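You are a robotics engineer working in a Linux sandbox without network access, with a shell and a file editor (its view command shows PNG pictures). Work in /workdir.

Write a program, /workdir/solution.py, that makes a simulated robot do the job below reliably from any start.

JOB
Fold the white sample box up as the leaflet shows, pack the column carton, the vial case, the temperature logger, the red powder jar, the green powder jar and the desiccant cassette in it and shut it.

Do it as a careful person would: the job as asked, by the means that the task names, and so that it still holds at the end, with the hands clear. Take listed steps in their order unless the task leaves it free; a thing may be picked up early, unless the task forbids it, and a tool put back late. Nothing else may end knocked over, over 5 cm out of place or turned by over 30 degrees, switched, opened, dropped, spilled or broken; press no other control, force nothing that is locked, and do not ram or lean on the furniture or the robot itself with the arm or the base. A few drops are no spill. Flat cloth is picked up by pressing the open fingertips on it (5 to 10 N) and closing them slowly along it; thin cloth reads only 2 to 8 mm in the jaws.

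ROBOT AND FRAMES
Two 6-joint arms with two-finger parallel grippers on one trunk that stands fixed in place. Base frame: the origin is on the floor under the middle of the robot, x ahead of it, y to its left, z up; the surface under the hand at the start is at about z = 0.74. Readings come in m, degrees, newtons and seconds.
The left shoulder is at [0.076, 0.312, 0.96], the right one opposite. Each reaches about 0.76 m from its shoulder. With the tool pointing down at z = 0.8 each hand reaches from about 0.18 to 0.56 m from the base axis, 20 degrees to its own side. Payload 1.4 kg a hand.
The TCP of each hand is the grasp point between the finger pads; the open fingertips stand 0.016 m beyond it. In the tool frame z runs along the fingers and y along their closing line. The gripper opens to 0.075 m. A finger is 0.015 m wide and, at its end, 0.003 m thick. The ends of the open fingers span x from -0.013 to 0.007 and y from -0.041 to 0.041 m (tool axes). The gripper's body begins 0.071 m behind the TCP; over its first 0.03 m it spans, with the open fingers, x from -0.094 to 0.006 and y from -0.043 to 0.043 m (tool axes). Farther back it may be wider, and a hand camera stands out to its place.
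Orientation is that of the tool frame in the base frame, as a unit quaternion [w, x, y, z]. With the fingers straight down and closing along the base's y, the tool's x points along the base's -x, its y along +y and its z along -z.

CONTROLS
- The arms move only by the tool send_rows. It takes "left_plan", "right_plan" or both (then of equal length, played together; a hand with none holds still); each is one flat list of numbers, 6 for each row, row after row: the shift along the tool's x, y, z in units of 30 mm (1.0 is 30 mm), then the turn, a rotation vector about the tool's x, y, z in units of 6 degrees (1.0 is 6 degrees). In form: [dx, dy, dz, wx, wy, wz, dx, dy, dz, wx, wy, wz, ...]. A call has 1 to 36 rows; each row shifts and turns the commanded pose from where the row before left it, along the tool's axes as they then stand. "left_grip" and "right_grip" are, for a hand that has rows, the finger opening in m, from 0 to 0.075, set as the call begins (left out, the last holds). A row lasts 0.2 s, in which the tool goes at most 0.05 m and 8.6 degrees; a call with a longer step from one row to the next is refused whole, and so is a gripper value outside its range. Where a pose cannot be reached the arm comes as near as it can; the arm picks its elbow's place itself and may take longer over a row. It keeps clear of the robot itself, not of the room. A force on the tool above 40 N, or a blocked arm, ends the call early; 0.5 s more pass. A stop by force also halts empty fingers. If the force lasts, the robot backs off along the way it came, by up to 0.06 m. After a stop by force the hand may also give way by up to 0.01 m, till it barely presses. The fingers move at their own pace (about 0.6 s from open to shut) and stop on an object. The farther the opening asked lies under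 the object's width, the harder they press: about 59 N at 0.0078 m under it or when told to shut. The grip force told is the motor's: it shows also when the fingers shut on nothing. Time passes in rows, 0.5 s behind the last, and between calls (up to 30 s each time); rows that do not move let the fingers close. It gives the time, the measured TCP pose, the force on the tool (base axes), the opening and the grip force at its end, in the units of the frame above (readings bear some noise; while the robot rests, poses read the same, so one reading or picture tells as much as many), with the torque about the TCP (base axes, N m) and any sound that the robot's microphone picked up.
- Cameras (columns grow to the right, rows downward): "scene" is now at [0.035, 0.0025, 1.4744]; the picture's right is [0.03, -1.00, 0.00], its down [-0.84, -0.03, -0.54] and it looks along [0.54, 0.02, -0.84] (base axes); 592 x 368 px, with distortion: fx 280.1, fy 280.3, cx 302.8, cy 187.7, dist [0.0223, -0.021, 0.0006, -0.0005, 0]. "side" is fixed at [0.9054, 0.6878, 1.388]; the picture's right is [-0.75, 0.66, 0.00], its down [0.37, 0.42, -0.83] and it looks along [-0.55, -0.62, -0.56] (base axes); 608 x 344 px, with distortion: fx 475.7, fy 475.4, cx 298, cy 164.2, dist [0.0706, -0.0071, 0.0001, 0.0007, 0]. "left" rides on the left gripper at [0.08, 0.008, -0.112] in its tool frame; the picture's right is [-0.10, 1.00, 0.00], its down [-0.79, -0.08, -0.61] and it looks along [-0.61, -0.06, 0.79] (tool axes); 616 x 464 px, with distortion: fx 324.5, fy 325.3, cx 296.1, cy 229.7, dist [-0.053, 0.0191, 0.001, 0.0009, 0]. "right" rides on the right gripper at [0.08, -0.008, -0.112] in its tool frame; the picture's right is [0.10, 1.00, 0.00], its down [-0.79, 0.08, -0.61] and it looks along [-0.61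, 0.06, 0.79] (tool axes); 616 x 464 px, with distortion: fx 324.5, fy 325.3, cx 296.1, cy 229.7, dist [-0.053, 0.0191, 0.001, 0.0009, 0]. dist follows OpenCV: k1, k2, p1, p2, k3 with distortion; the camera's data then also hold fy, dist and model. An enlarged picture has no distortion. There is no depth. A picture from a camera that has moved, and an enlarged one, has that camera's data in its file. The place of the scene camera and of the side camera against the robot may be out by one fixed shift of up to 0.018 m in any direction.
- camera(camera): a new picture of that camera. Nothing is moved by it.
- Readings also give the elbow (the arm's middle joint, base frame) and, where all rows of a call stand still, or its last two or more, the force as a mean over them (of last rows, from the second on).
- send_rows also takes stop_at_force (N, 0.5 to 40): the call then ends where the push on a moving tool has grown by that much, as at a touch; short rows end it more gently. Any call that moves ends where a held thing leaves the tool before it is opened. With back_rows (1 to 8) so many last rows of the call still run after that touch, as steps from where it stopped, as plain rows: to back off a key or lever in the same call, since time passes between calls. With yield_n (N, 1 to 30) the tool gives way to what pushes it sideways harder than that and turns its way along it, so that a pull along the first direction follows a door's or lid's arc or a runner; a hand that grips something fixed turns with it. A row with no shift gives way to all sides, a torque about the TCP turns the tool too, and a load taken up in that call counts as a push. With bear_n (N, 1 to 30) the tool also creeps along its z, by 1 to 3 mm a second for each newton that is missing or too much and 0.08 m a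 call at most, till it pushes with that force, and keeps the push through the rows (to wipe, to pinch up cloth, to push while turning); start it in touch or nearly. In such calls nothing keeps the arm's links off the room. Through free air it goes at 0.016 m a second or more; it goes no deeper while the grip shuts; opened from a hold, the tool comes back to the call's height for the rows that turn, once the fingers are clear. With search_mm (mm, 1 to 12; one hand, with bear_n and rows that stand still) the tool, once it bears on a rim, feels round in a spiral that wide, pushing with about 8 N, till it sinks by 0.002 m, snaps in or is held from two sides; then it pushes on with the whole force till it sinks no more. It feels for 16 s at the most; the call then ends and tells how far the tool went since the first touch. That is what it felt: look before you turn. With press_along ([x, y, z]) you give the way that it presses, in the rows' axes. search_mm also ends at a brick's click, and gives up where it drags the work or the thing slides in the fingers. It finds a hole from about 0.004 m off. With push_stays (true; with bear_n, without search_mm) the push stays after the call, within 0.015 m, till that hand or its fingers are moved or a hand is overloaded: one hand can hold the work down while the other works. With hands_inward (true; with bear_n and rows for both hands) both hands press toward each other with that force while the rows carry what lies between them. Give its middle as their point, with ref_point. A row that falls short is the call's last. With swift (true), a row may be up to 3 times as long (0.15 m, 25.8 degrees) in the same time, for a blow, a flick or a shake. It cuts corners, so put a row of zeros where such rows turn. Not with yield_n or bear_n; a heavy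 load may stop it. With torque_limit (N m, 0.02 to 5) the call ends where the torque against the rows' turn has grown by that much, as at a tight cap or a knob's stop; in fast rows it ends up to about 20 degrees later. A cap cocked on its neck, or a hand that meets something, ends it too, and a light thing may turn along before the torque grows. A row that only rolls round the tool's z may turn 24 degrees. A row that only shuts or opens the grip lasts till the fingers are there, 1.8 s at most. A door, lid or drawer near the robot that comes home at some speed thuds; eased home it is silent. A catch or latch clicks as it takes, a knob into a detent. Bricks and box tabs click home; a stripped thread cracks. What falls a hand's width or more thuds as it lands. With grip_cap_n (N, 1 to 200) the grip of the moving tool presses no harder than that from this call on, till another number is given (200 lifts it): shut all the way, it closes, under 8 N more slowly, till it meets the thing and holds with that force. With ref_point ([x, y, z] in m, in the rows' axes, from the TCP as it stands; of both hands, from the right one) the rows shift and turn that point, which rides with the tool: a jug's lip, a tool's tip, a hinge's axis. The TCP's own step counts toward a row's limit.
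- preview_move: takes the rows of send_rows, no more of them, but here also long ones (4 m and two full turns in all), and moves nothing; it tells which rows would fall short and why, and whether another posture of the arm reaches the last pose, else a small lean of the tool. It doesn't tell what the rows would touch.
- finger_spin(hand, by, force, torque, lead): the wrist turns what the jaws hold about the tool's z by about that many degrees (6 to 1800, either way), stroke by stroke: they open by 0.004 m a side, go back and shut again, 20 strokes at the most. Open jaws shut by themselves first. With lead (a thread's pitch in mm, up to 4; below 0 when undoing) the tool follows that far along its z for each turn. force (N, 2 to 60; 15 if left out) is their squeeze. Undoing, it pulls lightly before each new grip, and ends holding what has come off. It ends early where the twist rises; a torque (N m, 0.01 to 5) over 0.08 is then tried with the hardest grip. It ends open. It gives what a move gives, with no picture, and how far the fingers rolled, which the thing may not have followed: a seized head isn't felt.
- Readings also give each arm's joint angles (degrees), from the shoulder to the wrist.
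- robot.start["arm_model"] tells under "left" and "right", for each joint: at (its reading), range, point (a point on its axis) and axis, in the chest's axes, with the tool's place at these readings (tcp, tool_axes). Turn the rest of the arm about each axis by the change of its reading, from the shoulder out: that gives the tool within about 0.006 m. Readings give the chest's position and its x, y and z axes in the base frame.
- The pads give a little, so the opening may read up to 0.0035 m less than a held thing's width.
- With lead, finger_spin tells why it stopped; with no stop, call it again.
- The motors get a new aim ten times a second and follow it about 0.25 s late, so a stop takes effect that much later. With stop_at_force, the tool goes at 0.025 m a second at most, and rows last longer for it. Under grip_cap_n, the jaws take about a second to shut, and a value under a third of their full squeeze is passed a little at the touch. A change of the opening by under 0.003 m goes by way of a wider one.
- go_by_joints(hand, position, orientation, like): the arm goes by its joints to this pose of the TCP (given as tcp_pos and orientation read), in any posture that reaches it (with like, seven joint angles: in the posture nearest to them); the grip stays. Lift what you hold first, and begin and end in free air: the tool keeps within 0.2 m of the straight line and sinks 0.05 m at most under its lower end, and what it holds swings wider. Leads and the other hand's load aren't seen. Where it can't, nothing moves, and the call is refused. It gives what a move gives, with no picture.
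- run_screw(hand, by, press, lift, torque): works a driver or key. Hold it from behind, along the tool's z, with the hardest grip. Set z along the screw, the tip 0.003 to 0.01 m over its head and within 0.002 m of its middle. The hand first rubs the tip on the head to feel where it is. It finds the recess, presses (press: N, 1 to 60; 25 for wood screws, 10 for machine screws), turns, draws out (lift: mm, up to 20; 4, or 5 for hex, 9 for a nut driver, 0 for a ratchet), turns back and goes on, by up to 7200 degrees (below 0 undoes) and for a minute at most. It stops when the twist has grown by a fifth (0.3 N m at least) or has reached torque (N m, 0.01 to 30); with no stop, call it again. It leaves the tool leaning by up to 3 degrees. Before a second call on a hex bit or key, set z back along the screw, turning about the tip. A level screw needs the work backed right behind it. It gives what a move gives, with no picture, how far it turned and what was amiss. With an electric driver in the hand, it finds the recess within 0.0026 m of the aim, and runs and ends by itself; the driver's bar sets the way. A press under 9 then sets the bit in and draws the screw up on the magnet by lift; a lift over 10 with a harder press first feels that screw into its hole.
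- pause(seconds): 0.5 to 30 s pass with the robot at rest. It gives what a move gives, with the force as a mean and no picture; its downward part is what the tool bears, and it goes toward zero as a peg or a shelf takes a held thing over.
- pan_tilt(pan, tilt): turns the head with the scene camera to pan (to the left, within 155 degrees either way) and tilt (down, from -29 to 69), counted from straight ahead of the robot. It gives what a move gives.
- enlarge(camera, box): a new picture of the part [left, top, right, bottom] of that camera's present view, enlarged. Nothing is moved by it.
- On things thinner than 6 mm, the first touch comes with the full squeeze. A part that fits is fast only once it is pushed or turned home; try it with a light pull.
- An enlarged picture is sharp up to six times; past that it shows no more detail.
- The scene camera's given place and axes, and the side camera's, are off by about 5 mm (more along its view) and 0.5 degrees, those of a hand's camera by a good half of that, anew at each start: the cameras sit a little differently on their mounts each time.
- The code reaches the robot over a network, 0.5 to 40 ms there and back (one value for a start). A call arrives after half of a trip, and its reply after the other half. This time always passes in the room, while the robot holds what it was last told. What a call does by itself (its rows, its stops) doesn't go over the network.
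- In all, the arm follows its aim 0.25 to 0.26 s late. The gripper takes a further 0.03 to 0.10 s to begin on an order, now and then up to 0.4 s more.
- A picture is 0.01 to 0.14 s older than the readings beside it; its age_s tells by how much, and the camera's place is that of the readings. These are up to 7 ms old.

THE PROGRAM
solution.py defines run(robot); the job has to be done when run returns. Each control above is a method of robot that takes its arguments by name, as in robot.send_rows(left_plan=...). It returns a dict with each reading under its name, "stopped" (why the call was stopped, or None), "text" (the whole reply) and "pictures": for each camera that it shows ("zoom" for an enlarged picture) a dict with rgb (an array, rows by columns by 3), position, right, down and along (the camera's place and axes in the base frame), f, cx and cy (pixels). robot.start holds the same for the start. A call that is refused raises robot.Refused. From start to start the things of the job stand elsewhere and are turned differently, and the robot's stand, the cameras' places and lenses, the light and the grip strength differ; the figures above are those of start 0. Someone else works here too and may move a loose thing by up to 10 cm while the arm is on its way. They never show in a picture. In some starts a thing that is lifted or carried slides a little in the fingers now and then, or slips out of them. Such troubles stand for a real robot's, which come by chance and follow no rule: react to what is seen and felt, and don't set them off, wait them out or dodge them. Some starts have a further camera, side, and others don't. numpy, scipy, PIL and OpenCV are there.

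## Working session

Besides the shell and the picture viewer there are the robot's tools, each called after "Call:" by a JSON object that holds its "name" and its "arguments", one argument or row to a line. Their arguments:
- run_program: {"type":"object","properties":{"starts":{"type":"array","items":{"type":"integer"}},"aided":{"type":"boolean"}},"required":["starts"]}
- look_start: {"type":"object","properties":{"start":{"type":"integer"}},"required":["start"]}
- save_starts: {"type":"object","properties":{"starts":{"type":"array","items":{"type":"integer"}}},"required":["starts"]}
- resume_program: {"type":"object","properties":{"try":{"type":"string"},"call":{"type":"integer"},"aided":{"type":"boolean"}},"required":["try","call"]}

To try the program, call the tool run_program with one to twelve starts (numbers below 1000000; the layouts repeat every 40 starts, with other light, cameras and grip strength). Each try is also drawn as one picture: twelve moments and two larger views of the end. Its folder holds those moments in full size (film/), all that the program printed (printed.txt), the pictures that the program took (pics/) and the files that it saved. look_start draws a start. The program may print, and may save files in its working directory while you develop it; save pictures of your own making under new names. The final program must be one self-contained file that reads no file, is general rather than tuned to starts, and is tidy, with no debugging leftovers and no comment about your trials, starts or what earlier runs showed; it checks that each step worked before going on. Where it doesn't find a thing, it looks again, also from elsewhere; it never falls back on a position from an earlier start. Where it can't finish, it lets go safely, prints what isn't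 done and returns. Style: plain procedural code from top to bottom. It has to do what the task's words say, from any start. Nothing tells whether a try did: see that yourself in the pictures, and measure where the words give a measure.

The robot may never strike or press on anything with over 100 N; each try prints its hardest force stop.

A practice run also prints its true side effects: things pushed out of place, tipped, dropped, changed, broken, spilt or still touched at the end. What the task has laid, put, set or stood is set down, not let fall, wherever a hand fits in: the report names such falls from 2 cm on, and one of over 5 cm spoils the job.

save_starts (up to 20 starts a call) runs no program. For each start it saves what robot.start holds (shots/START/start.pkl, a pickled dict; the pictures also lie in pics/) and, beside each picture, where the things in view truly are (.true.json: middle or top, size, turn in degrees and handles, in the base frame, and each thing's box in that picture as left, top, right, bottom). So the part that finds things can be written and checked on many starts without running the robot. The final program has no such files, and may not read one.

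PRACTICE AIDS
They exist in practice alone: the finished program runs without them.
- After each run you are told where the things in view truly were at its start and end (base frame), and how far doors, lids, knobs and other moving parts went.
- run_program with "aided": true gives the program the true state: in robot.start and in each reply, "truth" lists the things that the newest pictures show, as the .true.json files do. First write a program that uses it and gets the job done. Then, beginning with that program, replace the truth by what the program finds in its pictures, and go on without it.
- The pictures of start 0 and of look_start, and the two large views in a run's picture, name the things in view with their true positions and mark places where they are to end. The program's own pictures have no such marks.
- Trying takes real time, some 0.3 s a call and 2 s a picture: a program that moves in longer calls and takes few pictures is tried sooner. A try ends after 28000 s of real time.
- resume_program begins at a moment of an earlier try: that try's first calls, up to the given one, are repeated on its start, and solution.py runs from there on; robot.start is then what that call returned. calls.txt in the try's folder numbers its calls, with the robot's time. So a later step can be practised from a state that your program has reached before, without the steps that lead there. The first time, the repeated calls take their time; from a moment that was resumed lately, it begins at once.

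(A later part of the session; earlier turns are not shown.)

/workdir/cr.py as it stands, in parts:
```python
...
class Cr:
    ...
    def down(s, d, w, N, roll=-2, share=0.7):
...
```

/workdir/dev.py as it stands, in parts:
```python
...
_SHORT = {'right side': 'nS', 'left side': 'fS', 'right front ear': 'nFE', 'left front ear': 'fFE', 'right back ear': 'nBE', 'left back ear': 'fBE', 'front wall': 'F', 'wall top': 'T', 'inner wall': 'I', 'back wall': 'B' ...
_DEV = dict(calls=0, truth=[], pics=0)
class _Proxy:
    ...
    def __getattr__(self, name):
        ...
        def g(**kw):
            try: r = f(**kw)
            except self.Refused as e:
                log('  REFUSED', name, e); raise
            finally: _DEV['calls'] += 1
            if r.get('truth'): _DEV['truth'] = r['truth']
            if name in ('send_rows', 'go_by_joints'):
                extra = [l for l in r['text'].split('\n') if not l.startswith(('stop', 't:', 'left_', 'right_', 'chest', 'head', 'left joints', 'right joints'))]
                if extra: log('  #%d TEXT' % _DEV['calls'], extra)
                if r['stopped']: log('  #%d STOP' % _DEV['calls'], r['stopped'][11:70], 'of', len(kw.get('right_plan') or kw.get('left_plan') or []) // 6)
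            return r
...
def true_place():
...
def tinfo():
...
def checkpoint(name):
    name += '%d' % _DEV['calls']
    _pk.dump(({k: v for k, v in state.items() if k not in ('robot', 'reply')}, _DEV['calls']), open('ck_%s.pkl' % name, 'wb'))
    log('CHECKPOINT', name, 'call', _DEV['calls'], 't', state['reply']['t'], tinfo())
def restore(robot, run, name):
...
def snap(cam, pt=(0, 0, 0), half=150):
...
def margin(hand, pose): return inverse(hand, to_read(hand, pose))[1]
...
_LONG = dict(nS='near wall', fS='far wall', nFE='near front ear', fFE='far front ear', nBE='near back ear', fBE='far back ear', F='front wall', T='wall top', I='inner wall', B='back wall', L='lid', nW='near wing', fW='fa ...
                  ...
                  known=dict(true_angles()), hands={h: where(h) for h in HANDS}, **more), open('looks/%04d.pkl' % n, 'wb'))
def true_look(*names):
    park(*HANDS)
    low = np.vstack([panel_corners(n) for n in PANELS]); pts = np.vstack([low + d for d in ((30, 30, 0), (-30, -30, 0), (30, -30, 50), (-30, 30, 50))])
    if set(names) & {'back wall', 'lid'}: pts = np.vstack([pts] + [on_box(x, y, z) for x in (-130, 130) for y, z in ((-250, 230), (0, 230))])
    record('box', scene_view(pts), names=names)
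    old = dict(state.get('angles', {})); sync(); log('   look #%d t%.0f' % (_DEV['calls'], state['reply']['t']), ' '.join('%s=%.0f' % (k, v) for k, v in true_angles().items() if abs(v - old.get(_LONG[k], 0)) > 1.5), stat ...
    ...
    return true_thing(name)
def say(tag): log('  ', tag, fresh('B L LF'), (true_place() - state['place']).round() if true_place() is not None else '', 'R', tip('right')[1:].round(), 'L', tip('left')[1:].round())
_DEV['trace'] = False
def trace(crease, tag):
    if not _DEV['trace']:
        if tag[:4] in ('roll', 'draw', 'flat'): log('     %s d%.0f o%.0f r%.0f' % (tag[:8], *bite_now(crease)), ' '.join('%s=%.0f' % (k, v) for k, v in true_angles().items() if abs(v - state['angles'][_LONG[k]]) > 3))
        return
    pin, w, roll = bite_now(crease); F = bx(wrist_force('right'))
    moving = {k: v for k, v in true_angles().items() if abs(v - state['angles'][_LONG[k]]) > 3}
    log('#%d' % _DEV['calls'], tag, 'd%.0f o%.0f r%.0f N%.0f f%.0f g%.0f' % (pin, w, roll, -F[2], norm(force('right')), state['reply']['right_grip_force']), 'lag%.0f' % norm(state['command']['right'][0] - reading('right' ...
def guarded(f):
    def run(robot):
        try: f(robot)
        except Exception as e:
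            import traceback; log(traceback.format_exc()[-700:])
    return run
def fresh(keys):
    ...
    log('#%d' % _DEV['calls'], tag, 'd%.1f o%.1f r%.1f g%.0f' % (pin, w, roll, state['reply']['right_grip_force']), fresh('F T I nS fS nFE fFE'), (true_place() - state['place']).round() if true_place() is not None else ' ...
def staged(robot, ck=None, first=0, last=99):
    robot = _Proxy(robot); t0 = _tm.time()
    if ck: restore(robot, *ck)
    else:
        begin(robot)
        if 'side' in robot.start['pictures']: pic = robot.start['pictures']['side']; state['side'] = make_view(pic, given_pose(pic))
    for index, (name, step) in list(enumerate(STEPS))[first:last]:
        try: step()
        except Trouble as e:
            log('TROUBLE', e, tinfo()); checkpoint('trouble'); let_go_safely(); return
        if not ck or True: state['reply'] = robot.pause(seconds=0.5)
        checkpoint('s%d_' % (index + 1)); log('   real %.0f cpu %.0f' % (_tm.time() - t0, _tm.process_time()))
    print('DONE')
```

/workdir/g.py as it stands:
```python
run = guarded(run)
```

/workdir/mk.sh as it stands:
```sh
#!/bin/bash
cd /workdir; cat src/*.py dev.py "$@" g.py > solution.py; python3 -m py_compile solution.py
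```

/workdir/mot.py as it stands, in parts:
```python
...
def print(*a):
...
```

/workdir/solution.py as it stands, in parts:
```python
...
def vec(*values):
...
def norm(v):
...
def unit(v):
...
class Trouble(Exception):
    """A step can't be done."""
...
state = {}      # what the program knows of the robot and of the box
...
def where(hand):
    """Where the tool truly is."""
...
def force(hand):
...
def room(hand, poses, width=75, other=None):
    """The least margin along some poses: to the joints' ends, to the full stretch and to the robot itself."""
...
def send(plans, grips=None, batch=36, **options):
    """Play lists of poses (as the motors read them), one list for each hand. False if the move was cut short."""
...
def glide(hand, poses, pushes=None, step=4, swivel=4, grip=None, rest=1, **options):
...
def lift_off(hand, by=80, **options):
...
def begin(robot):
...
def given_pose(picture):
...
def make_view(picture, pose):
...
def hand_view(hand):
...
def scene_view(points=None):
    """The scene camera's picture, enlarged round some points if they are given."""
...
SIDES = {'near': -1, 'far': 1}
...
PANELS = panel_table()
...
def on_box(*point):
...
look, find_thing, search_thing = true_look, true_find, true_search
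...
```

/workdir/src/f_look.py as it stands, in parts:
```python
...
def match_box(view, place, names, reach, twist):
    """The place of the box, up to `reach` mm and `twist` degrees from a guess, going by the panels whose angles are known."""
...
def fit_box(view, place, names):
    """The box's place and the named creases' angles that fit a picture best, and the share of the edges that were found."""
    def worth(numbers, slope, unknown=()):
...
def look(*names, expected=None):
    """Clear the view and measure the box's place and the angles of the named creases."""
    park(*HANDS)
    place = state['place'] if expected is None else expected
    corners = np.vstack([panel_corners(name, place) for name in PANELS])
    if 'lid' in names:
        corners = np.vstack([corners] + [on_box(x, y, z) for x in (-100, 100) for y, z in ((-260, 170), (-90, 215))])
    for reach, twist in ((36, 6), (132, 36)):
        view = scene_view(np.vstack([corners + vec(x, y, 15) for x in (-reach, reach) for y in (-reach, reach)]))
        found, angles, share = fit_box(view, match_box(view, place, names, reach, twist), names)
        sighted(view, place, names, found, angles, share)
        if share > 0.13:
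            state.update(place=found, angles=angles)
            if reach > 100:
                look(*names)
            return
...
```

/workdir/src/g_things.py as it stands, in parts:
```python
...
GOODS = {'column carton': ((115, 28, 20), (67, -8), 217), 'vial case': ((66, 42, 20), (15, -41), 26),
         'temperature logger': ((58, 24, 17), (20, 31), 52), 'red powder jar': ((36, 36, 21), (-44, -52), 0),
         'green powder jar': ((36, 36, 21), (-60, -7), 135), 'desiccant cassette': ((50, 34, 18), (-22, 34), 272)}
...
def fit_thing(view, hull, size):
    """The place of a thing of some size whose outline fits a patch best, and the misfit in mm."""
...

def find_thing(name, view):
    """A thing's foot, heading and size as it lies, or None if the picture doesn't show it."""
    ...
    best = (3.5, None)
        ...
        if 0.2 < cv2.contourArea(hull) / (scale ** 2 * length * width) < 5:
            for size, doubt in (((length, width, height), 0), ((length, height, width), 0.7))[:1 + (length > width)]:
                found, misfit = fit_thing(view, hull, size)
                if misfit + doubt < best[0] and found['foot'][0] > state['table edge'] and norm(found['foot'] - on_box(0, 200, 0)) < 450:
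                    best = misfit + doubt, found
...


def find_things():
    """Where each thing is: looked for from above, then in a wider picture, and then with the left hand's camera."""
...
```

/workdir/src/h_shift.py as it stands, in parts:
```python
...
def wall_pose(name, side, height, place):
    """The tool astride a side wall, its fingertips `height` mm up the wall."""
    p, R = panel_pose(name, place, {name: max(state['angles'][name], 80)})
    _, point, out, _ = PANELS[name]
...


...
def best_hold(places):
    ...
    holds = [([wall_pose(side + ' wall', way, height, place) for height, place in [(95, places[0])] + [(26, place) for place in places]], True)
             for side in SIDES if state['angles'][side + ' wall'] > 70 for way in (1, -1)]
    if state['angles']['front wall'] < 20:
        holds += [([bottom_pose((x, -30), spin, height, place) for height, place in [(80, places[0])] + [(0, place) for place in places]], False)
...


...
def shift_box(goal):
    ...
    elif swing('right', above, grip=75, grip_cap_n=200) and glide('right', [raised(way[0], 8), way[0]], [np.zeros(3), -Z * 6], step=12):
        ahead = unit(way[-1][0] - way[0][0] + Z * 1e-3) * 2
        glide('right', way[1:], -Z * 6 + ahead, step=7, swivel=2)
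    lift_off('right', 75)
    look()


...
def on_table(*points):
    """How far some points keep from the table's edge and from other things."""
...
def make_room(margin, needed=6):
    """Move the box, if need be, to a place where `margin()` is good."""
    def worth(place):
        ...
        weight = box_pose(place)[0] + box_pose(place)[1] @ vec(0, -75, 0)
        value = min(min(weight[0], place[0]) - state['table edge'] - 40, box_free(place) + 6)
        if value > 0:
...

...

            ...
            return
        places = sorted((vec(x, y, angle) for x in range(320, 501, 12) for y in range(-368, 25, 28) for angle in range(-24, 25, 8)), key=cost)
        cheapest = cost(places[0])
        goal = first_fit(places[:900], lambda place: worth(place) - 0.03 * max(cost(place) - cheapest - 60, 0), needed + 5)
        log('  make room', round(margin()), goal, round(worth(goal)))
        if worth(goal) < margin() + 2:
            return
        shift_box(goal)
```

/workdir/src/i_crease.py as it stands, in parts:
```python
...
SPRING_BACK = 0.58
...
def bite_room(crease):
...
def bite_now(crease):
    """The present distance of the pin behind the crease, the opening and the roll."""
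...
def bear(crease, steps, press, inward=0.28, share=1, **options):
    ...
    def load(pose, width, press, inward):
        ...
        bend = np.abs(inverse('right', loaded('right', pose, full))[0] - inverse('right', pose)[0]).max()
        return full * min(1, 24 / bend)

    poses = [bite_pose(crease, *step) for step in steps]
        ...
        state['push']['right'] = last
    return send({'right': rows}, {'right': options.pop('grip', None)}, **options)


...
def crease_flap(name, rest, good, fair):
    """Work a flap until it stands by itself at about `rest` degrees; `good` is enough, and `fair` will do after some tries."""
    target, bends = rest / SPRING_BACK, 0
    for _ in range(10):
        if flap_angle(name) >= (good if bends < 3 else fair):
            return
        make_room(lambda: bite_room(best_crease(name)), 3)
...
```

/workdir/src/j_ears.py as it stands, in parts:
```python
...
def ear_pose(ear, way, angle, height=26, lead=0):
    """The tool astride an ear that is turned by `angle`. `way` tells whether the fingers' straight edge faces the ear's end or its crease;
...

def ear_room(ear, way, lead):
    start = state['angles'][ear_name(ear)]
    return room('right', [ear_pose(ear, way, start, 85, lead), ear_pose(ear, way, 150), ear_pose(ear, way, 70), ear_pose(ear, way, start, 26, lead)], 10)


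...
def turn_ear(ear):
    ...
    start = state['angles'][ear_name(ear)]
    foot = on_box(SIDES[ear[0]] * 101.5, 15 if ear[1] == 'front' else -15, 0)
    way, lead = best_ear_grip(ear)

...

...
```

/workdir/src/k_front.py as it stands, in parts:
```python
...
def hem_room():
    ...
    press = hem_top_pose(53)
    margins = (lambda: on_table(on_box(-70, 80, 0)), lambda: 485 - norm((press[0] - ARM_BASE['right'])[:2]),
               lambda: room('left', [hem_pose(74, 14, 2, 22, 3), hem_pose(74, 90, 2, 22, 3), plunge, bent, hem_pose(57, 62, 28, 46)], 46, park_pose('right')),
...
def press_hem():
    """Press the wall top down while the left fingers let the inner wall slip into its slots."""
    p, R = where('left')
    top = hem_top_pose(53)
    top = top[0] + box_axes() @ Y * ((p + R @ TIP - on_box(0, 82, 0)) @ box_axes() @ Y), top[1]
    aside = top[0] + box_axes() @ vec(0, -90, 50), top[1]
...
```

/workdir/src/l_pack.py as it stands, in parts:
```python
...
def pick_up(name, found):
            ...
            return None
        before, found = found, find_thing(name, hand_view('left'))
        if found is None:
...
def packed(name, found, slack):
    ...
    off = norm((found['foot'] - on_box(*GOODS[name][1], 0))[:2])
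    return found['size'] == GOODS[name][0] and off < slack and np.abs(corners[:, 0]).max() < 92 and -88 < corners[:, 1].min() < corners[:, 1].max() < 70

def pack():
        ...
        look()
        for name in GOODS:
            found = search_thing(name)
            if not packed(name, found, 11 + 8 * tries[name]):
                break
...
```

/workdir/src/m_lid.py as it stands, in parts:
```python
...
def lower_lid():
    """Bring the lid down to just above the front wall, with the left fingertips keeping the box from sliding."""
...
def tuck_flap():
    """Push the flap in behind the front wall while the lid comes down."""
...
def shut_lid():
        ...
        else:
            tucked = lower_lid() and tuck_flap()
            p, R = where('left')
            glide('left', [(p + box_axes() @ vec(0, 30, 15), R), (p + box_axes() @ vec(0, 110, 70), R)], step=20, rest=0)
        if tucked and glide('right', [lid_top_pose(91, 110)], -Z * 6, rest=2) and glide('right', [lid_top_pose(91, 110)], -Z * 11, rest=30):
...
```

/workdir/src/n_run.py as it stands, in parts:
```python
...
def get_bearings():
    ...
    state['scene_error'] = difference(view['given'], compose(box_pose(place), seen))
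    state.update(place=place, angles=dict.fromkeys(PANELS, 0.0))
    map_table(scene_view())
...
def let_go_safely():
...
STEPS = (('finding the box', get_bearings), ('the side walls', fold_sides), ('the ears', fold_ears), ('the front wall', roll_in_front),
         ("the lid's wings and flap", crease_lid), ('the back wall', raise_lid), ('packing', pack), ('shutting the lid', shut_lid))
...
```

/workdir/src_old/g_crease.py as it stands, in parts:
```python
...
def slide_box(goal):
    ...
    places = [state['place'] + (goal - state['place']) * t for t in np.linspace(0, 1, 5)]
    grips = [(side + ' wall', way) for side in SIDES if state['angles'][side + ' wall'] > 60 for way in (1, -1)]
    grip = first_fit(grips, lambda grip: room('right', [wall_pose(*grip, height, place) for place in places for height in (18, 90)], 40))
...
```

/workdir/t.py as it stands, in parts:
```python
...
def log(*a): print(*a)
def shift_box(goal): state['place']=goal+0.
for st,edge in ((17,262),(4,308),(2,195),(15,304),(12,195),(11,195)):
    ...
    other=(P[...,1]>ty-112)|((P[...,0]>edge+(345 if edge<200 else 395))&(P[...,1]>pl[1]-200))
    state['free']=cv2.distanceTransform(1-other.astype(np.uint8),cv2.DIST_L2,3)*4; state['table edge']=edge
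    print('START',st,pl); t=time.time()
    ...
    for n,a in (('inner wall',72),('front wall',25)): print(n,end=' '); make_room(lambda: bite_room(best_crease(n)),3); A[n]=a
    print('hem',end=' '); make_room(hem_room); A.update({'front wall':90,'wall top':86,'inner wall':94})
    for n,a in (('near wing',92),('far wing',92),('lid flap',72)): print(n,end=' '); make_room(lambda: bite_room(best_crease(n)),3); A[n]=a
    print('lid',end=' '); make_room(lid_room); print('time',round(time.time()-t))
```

```bash
cd /workdir; python3 - <<'E'
def sub(f,a,b):
    s=open(f).read(); assert a in s,(f,a[:50]); open(f,'w').write(s.replace(a,b))
s=open('src/f_look.py').read(); a=s.index("    for reach, twist in ((36, 6)")
s=s[:a]+'''    fits = []
    for reach, twist in ((32, 6), (140, 36)):
        view = scene_view(np.vstack([corners + vec(x, y, 15) for x in (-reach, reach) for y in (-reach, reach)]))
        fits.append(fit_box(view, match_box(view, place, names, reach, twist), names))
        sighted(view, place, names, *fits[-1])
        if fits[0][2] > 0.8 * state['share']:
            break
    found, angles, share = max(fits, key=lambda fit: fit[2])
    if share < 0.12:
        raise Trouble('the box was lost from view')
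    if norm((found - fits[0][0]) * vec(1, 1, 3)) > 6:
        state.update(place=found, share=0)
        return look(*names)
    found, angles, share = fits[0]
    state.update(place=found, angles=angles, share=share)
'''
open('src/f_look.py','w').write(s)
sub('src/n_run.py',"state.update(place=place, angles=dict.fromkeys(PANELS, 0.0))","state.update(place=place, angles=dict.fromkeys(PANELS, 0.0), share=0.45, shifts=0)")
# things
sub('src/g_things.py','def find_thing(name, view):','def find_thing(name, view, known=None):')
sub('src/g_things.py',"[:1 + (length > width)]:\n                found, misfit = fit_thing(view, hull, size)\n","[:1 + (length > width)]:\n                found, misfit = fit_thing(view, hull, known or size)\n")
sub('src/l_pack.py',"find_thing(name, hand_view('left'))","find_thing(name, hand_view('left'), found['size'])")
sub('src/l_pack.py',"found['size'] == GOODS[name][0] and off < slack","off < slack")
sub('src/l_pack.py',"""        for name in GOODS:
            found = search_thing(name)
""","""        for name, found in find_things().items():
""")
# shifting
sub('src/h_shift.py',"""        ahead = unit(way[-1][0] - way[0][0] + Z * 1e-3) * 2
        glide('right', way[1:], -Z * 6 + ahead, step=7, swivel=2)
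    lift_off('right', 75)
    look()
""","""        pull = unit(way[-1][0] - way[0][0]) * 3
        if glide('right', way[1:], -Z * 6 + pull, step=7):
            glide('right', way[-1:], -Z * 6 + pull + np.clip(way[-1][0] - where('right')[0], -25, 25) * vec(0.16, 0.16, 0), rest=3)
    lift_off('right', 75)
    look(expected=goal)
""")
sub('src/h_shift.py',"if state['angles']['front wall'] < 20:","if state['angles']['front wall'] < 20 and places[0][2] == places[-1][2]:")
sub('src/h_shift.py',"""        places = sorted((vec(x, y, angle) for x in range(320, 501, 12) for y in range(-368, 25, 28) for angle in range(-24, 25, 8)), key=cost)
""","""        flat = max(state['angles'][side + ' wall'] for side in SIDES) <= 60
        turns = [state['place'][2]] if flat else range(-24, 25, 8)
        places = sorted((vec(x, y, angle) for x in range(320, 501, 12) for y in range(-368, 25, 28) for angle in turns), key=cost)
""")
sub('src/h_shift.py',"if state['angles'][side + ' wall'] > 70 for way","if state['angles'][side + ' wall'] > 60 for way")
sub('src/h_shift.py',"{name: max(state['angles'][name], 80)}","{name: max(state['angles'][name], 75)}")
sub('src/h_shift.py',"""        if worth(goal) < margin() + 2:
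            return
        shift_box(goal)
""","""        if worth(goal) < margin() + 3 or norm((goal - state['place']) * vec(1, 1, 3)) < 8:
            return
        state['shifts'] += 1
        if state['shifts'] > 30:
            raise Trouble('no good place was found for the box')
        shift_box(goal)
""")
sub('src/h_shift.py',"state['table edge'] - 40,","state['table edge'] - 50,")
sub('src/j_ears.py',"""    return room('right', [ear_pose(ear, way, start, 85, lead), ear_pose(ear, way, 150), ear_pose(ear, way, 70), ear_pose(ear, way, start, 26, lead)], 10)
""","""    poses = ear_pose(ear, way, start, 85, lead), ear_pose(ear, way, 150), ear_pose(ear, way, 70), ear_pose(ear, way, start, 26, lead)
    support = on_table(ear_foot(ear)) - 14
    return support if support < -15 else min(support, room('right', poses, 10))
""")
sub('src/j_ears.py',"    foot = on_box(SIDES[ear[0]] * 101.5, 15 if ear[1] == 'front' else -15, 0)\n","    foot = ear_foot(ear)\n")
sub('src/j_ears.py',"def ear_room(","""def ear_foot(ear):
    \"\"\"The spot under the ear's wall on which the hand bears down.\"\"\"
    return on_box(SIDES[ear[0]] * 101.5, 15 if ear[1] == 'front' else -15, 0)


def ear_room(""")
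sub('src/k_front.py',"on_table(on_box(-70, 80, 0))","on_table(on_box(-83, 75, 0))")
# adaptive press
sub('src/i_crease.py',"""        return full * min(1, 24 / bend)
""","""        return full * min(1, 24 / bend, state['most press'] / press)
""")
sub('src/i_crease.py',"""    return send({'right': rows}, {'right': options.pop('grip', None)}, **options)
""","""    done = send({'right': rows}, {'right': options.pop('grip', None)}, **options)
    if not done:
        trace(crease, 'stop')
        state['most press'] = max(min(state['most press'], press) * 0.88, 15)
    return done
""")
sub('src/i_crease.py',"""    target, bends = rest / SPRING_BACK, 0
    for _ in range(10):
""","""    target, bends = rest / SPRING_BACK, 0
    state['most press'] = 25
    for _ in range(12):
""")
sub('src/k_front.py',"""            else:
                p, R = where('left')
""","""            else:
                peek('hem')
                p, R = where('left')
""")
sub('src/k_front.py',"        make_room(hem_room)\n","        make_room(hem_room)\n        state['most press'] = 25\n")
sub('src/m_lid.py',"""            tucked = lower_lid() and tuck_flap()
""","""            tucked = lower_lid() and tuck_flap()
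            if not tucked: peek('lid')
""")
# dev
s=open('dev.py').read()
s=s.replace("""            try: r = f(**kw)""","""            if _tm.time() > _DEV['end']: raise TimeoutError()
            try: r = f(**kw)""").replace("_DEV = dict(calls=0,","_DEV = dict(end=_tm.time() + 600, calls=0,")
a=s.index('def true_look'); b=s.index('def say(')
s=s[:a]+'''def sighted(view, place, names, found, angles, share):
    n = _DEV['calls']; _os.makedirs('looks', exist_ok=True)
    _pk.dump(dict(view={k: v for k, v in view.items() if k != 'gray'}, place=place, before=dict(state['angles']), names=names, found=found, angles=angles, truth=_DEV['truth']), open('looks/%04d.pkl' % n, 'wb'))
    short = {v: k for k, v in _LONG.items()}; tp = true_place()
    log('  look #%d t%.0f' % (n, state['reply']['t']), ' '.join('%s=%.0f' % (short[k], angles[k]) for k in names), '(%s)' % fresh(' '.join(short[k] for k in names)), found.round(), '%.2f' % share,
        '' if tp is None or norm((found - tp) * vec(1, 1, 3)) < 4 else 'ERR %s' % (found - tp))
def true_thing(name):
    for t in _DEV['truth']:
        if t['name'] == name: return dict(foot=vec(t['centre'][0], t['centre'][1], t['foot_top_z'][0]) * 1000, heading=t['yaw'], size=GOODS[name][0])
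def spotted(name, view, best):
    t, f = true_thing(name), best[1]; hand = 'hand' in view
    err = None if not (t and f) else vec(*(f['foot'] - t['foot'])[:2], (f['heading'] - t['heading'] + 90) % 180 - 90 if 'jar' not in name else 0)
    if hand or not f or (err is not None and norm(err) > 5) or f['size'] != GOODS[name][0]:
        _pk.dump(dict(view={k: v for k, v in view.items() if k != 'gray'}, name=name, truth=_DEV['truth'], place=state['place']), open('looks/t%04d%s.pkl' % (_DEV['calls'], name[:3]), 'wb'))
        log('  spot #%d' % _DEV['calls'], name[:5], 'hand' if hand else '', '%.1f' % best[0], err, f and f['size'] != GOODS[name][0] and 'SIDE' or '')
def peek(tag):
    log('  peek #%d' % _DEV['calls'], tag); _os.makedirs('looks', exist_ok=True); r = state['reply']
    for cam in ('side', 'scene'):
        if cam in state:
            v = snap(cam, (0, 40, 50), 130); cv2.imwrite('looks/p%04d_%s.png' % (_DEV['calls'], cam), (v['rgb'] if 'rgb' in v else v['pictures']['zoom']['rgb'])[..., ::-1])
'''+s[b:]
a=s.index("def trace("); b=s.index("def guarded")
s=s[:a]+'''def trace(crease, tag):
    if tag[:2] == '--': log(tag, 'side', crease['side'], 'a%.0f' % crease['angle'], 'room %.0f' % bite_room(crease), 'P%.0f' % state['most press']); return
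    short = {v: k for k, v in _LONG.items()}
    log('     %s d%.0f o%.0f r%.0f' % (tag[:8], *bite_now(crease)), 'f%.0f' % norm(force('right')), fresh(short[crease['name']]), '' if true_place() is None else 'b%.0f' % ((true_place() - state['place'])[:2] @ crease['out'][:2]))
'''+s[b:]
a=s.index("def staged(")
s=s[:a]+'''def staged(robot, ck=None, first=0, last=99, minutes=10):
    robot = _Proxy(robot); t0 = _tm.time(); _DEV['end'] = t0 + 60 * minutes
    if ck: restore(robot, *ck)
    else:
        begin(robot)
        if 'side' in robot.start['pictures']: pic = robot.start['pictures']['side']; state['side'] = make_view(pic, given_pose(pic))
    for index, (name, step) in list(enumerate(STEPS))[first:last]:
        try: step()
        except TimeoutError:
            log('TIMEOUT in', name); return
        except Trouble as e:
            log('TROUBLE', e, tinfo()); checkpoint('trouble'); let_go_safely(); return
        checkpoint('s%d_' % (index + 1)); log('   real %.0f cpu %.0f' % (_tm.time() - t0, _tm.process_time()))
    print('DONE')
'''
s=s.replace("log('CHECKPOINT', name, 'call', _DEV['calls'], 't', state['reply']['t'], tinfo())","log('CHECKPOINT', name, 't', state['reply']['t'])")
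open('dev.py','w').write(s)
E
echo "def run(robot): staged(robot, minutes=30)" > e41.py; ./mk.sh e41.py; python3 -m pyflakes solution.py 2>/dev/null | head; python3 - <<'E'
import ast,builtins
src=open('/workdir/solution.py').read(); t=ast.parse(src)
names={n.id for n in ast.walk(t) if isinstance(n,ast.Name) and isinstance(n.ctx,ast.Load)}
defs={n.id for n in ast.walk(t) if isinstance(n,ast.Name) and not isinstance(n.ctx,ast.Load)}|{n.name for n in ast.walk(t) if isinstance(n,(ast.FunctionDef,ast.ClassDef,ast.ExceptHandler))}|{a.arg for n in ast.walk(t) if isinstance(n,ast.arguments) for a in n.args+n.kwonlyargs+[x for x in (n.vararg,n.kwarg) if x]}|{(a.asname or a.name) for n in ast.walk(t) if isinstance(n,(ast.Import,ast.ImportFrom)) for a in n.names}
print(names-defs-set(dir(builtins)))
import collections; print([k for k,v in collections.Counter(n.name for n in t.body if isinstance(n,ast.FunctionDef)).items() if v>1])
E
sed -i "s/def shift_box(goal): state\['place'\]=goal+0./def shift_box(goal): state['place']=goal+0.; state['shifts']=0/; s/state\['table edge'\]=edge/state['table edge']=edge; state['shifts']=0/" t.py; python3 t.py
```

```text
set()
['run']
START 17 [ 433. -177.   -5.]
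near wall far wall ears   make room -26 [ 392. -200.    8.] 11
inner wall front wall hem   make room -8 [ 380. -200.   -8.] 11
near wing   make room -47 [ 416. -172.    0.] 10
far wing lid flap lid   make room -43 [ 380. -116.    8.] 20
time 5
START 4 [ 511. -155.    8.]
near wall   make room -15 [ 464. -284.    8.] 3
  make room 3 [ 464. -340.    8.] 4
far wall   make room -10 [ 428. -256.    0.] 11
ears   make room 2 [ 428. -312.    0.] 6
inner wall front wall hem   make room -77 [ 392. -200.  -16.] 10
near wing   make room -106 [ 428. -144.    8.] 4
far wing lid flap lid   make room -22 [ 392. -116.    8.] 11
time 45
START 2 [ 322. -243.  -16.]
near wall   make room -11 [ 368. -228.  -16.] 6
far wall ears inner wall front wall hem   make room 5 [ 380. -200.   -8.] 11
near wing   make room -10 [ 392. -200.    0.] 12
far wing lid flap lid   make room -48 [ 344. -144.    0.] 14
time 9
START 15 [ 470. -282.   17.]
near wall far wall   make room -7 [ 428. -256.    8.] 10
ears inner wall front wall hem   make room -29 [ 380. -200.   -8.] 10
near wing   make room -89 [ 416. -144.    8.] 5
far wing lid flap lid   make room -25 [ 392. -116.    8.] 6
time 23
START 12 [387. -58. -33.]
near wall far wall ears   make room -15 [ 380. -200.    0.] 11
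inner wall front wall hem   make room 1 [ 380. -200.   -8.] 11
near wing   make room -10 [ 392. -200.    0.] 12
far wing lid flap lid   make room -48 [ 344. -144.    0.] 14
time 6
START 11 [ 356. -125.   11.]
near wall   make room -1 [ 368. -172.   11.] 11
far wall ears inner wall front wall hem   make room -19 [ 380. -200.   -8.] 11
near wing   make room -10 [ 392. -200.    0.] 12
far wing lid flap lid   make room -48 [ 344. -144.    0.] 14
time 3
```

```bash
cd /workdir; cat > go.sh <<'E'
#!/bin/bash
# go.sh minutes [staged args]
echo "def run(robot): staged(robot, until=$(( $(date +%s) + 60*$1 )), $2)" > e41.py; ./mk.sh e41.py; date
E
chmod +x go.sh; sed -i "s/last=99, minutes=10):/last=99, until=0):/; s/_DEV\['end'\] = t0 + 60 \* minutes/_DEV['end'] = until/" dev.py; ./go.sh 36
```

```text
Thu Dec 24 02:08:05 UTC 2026
```

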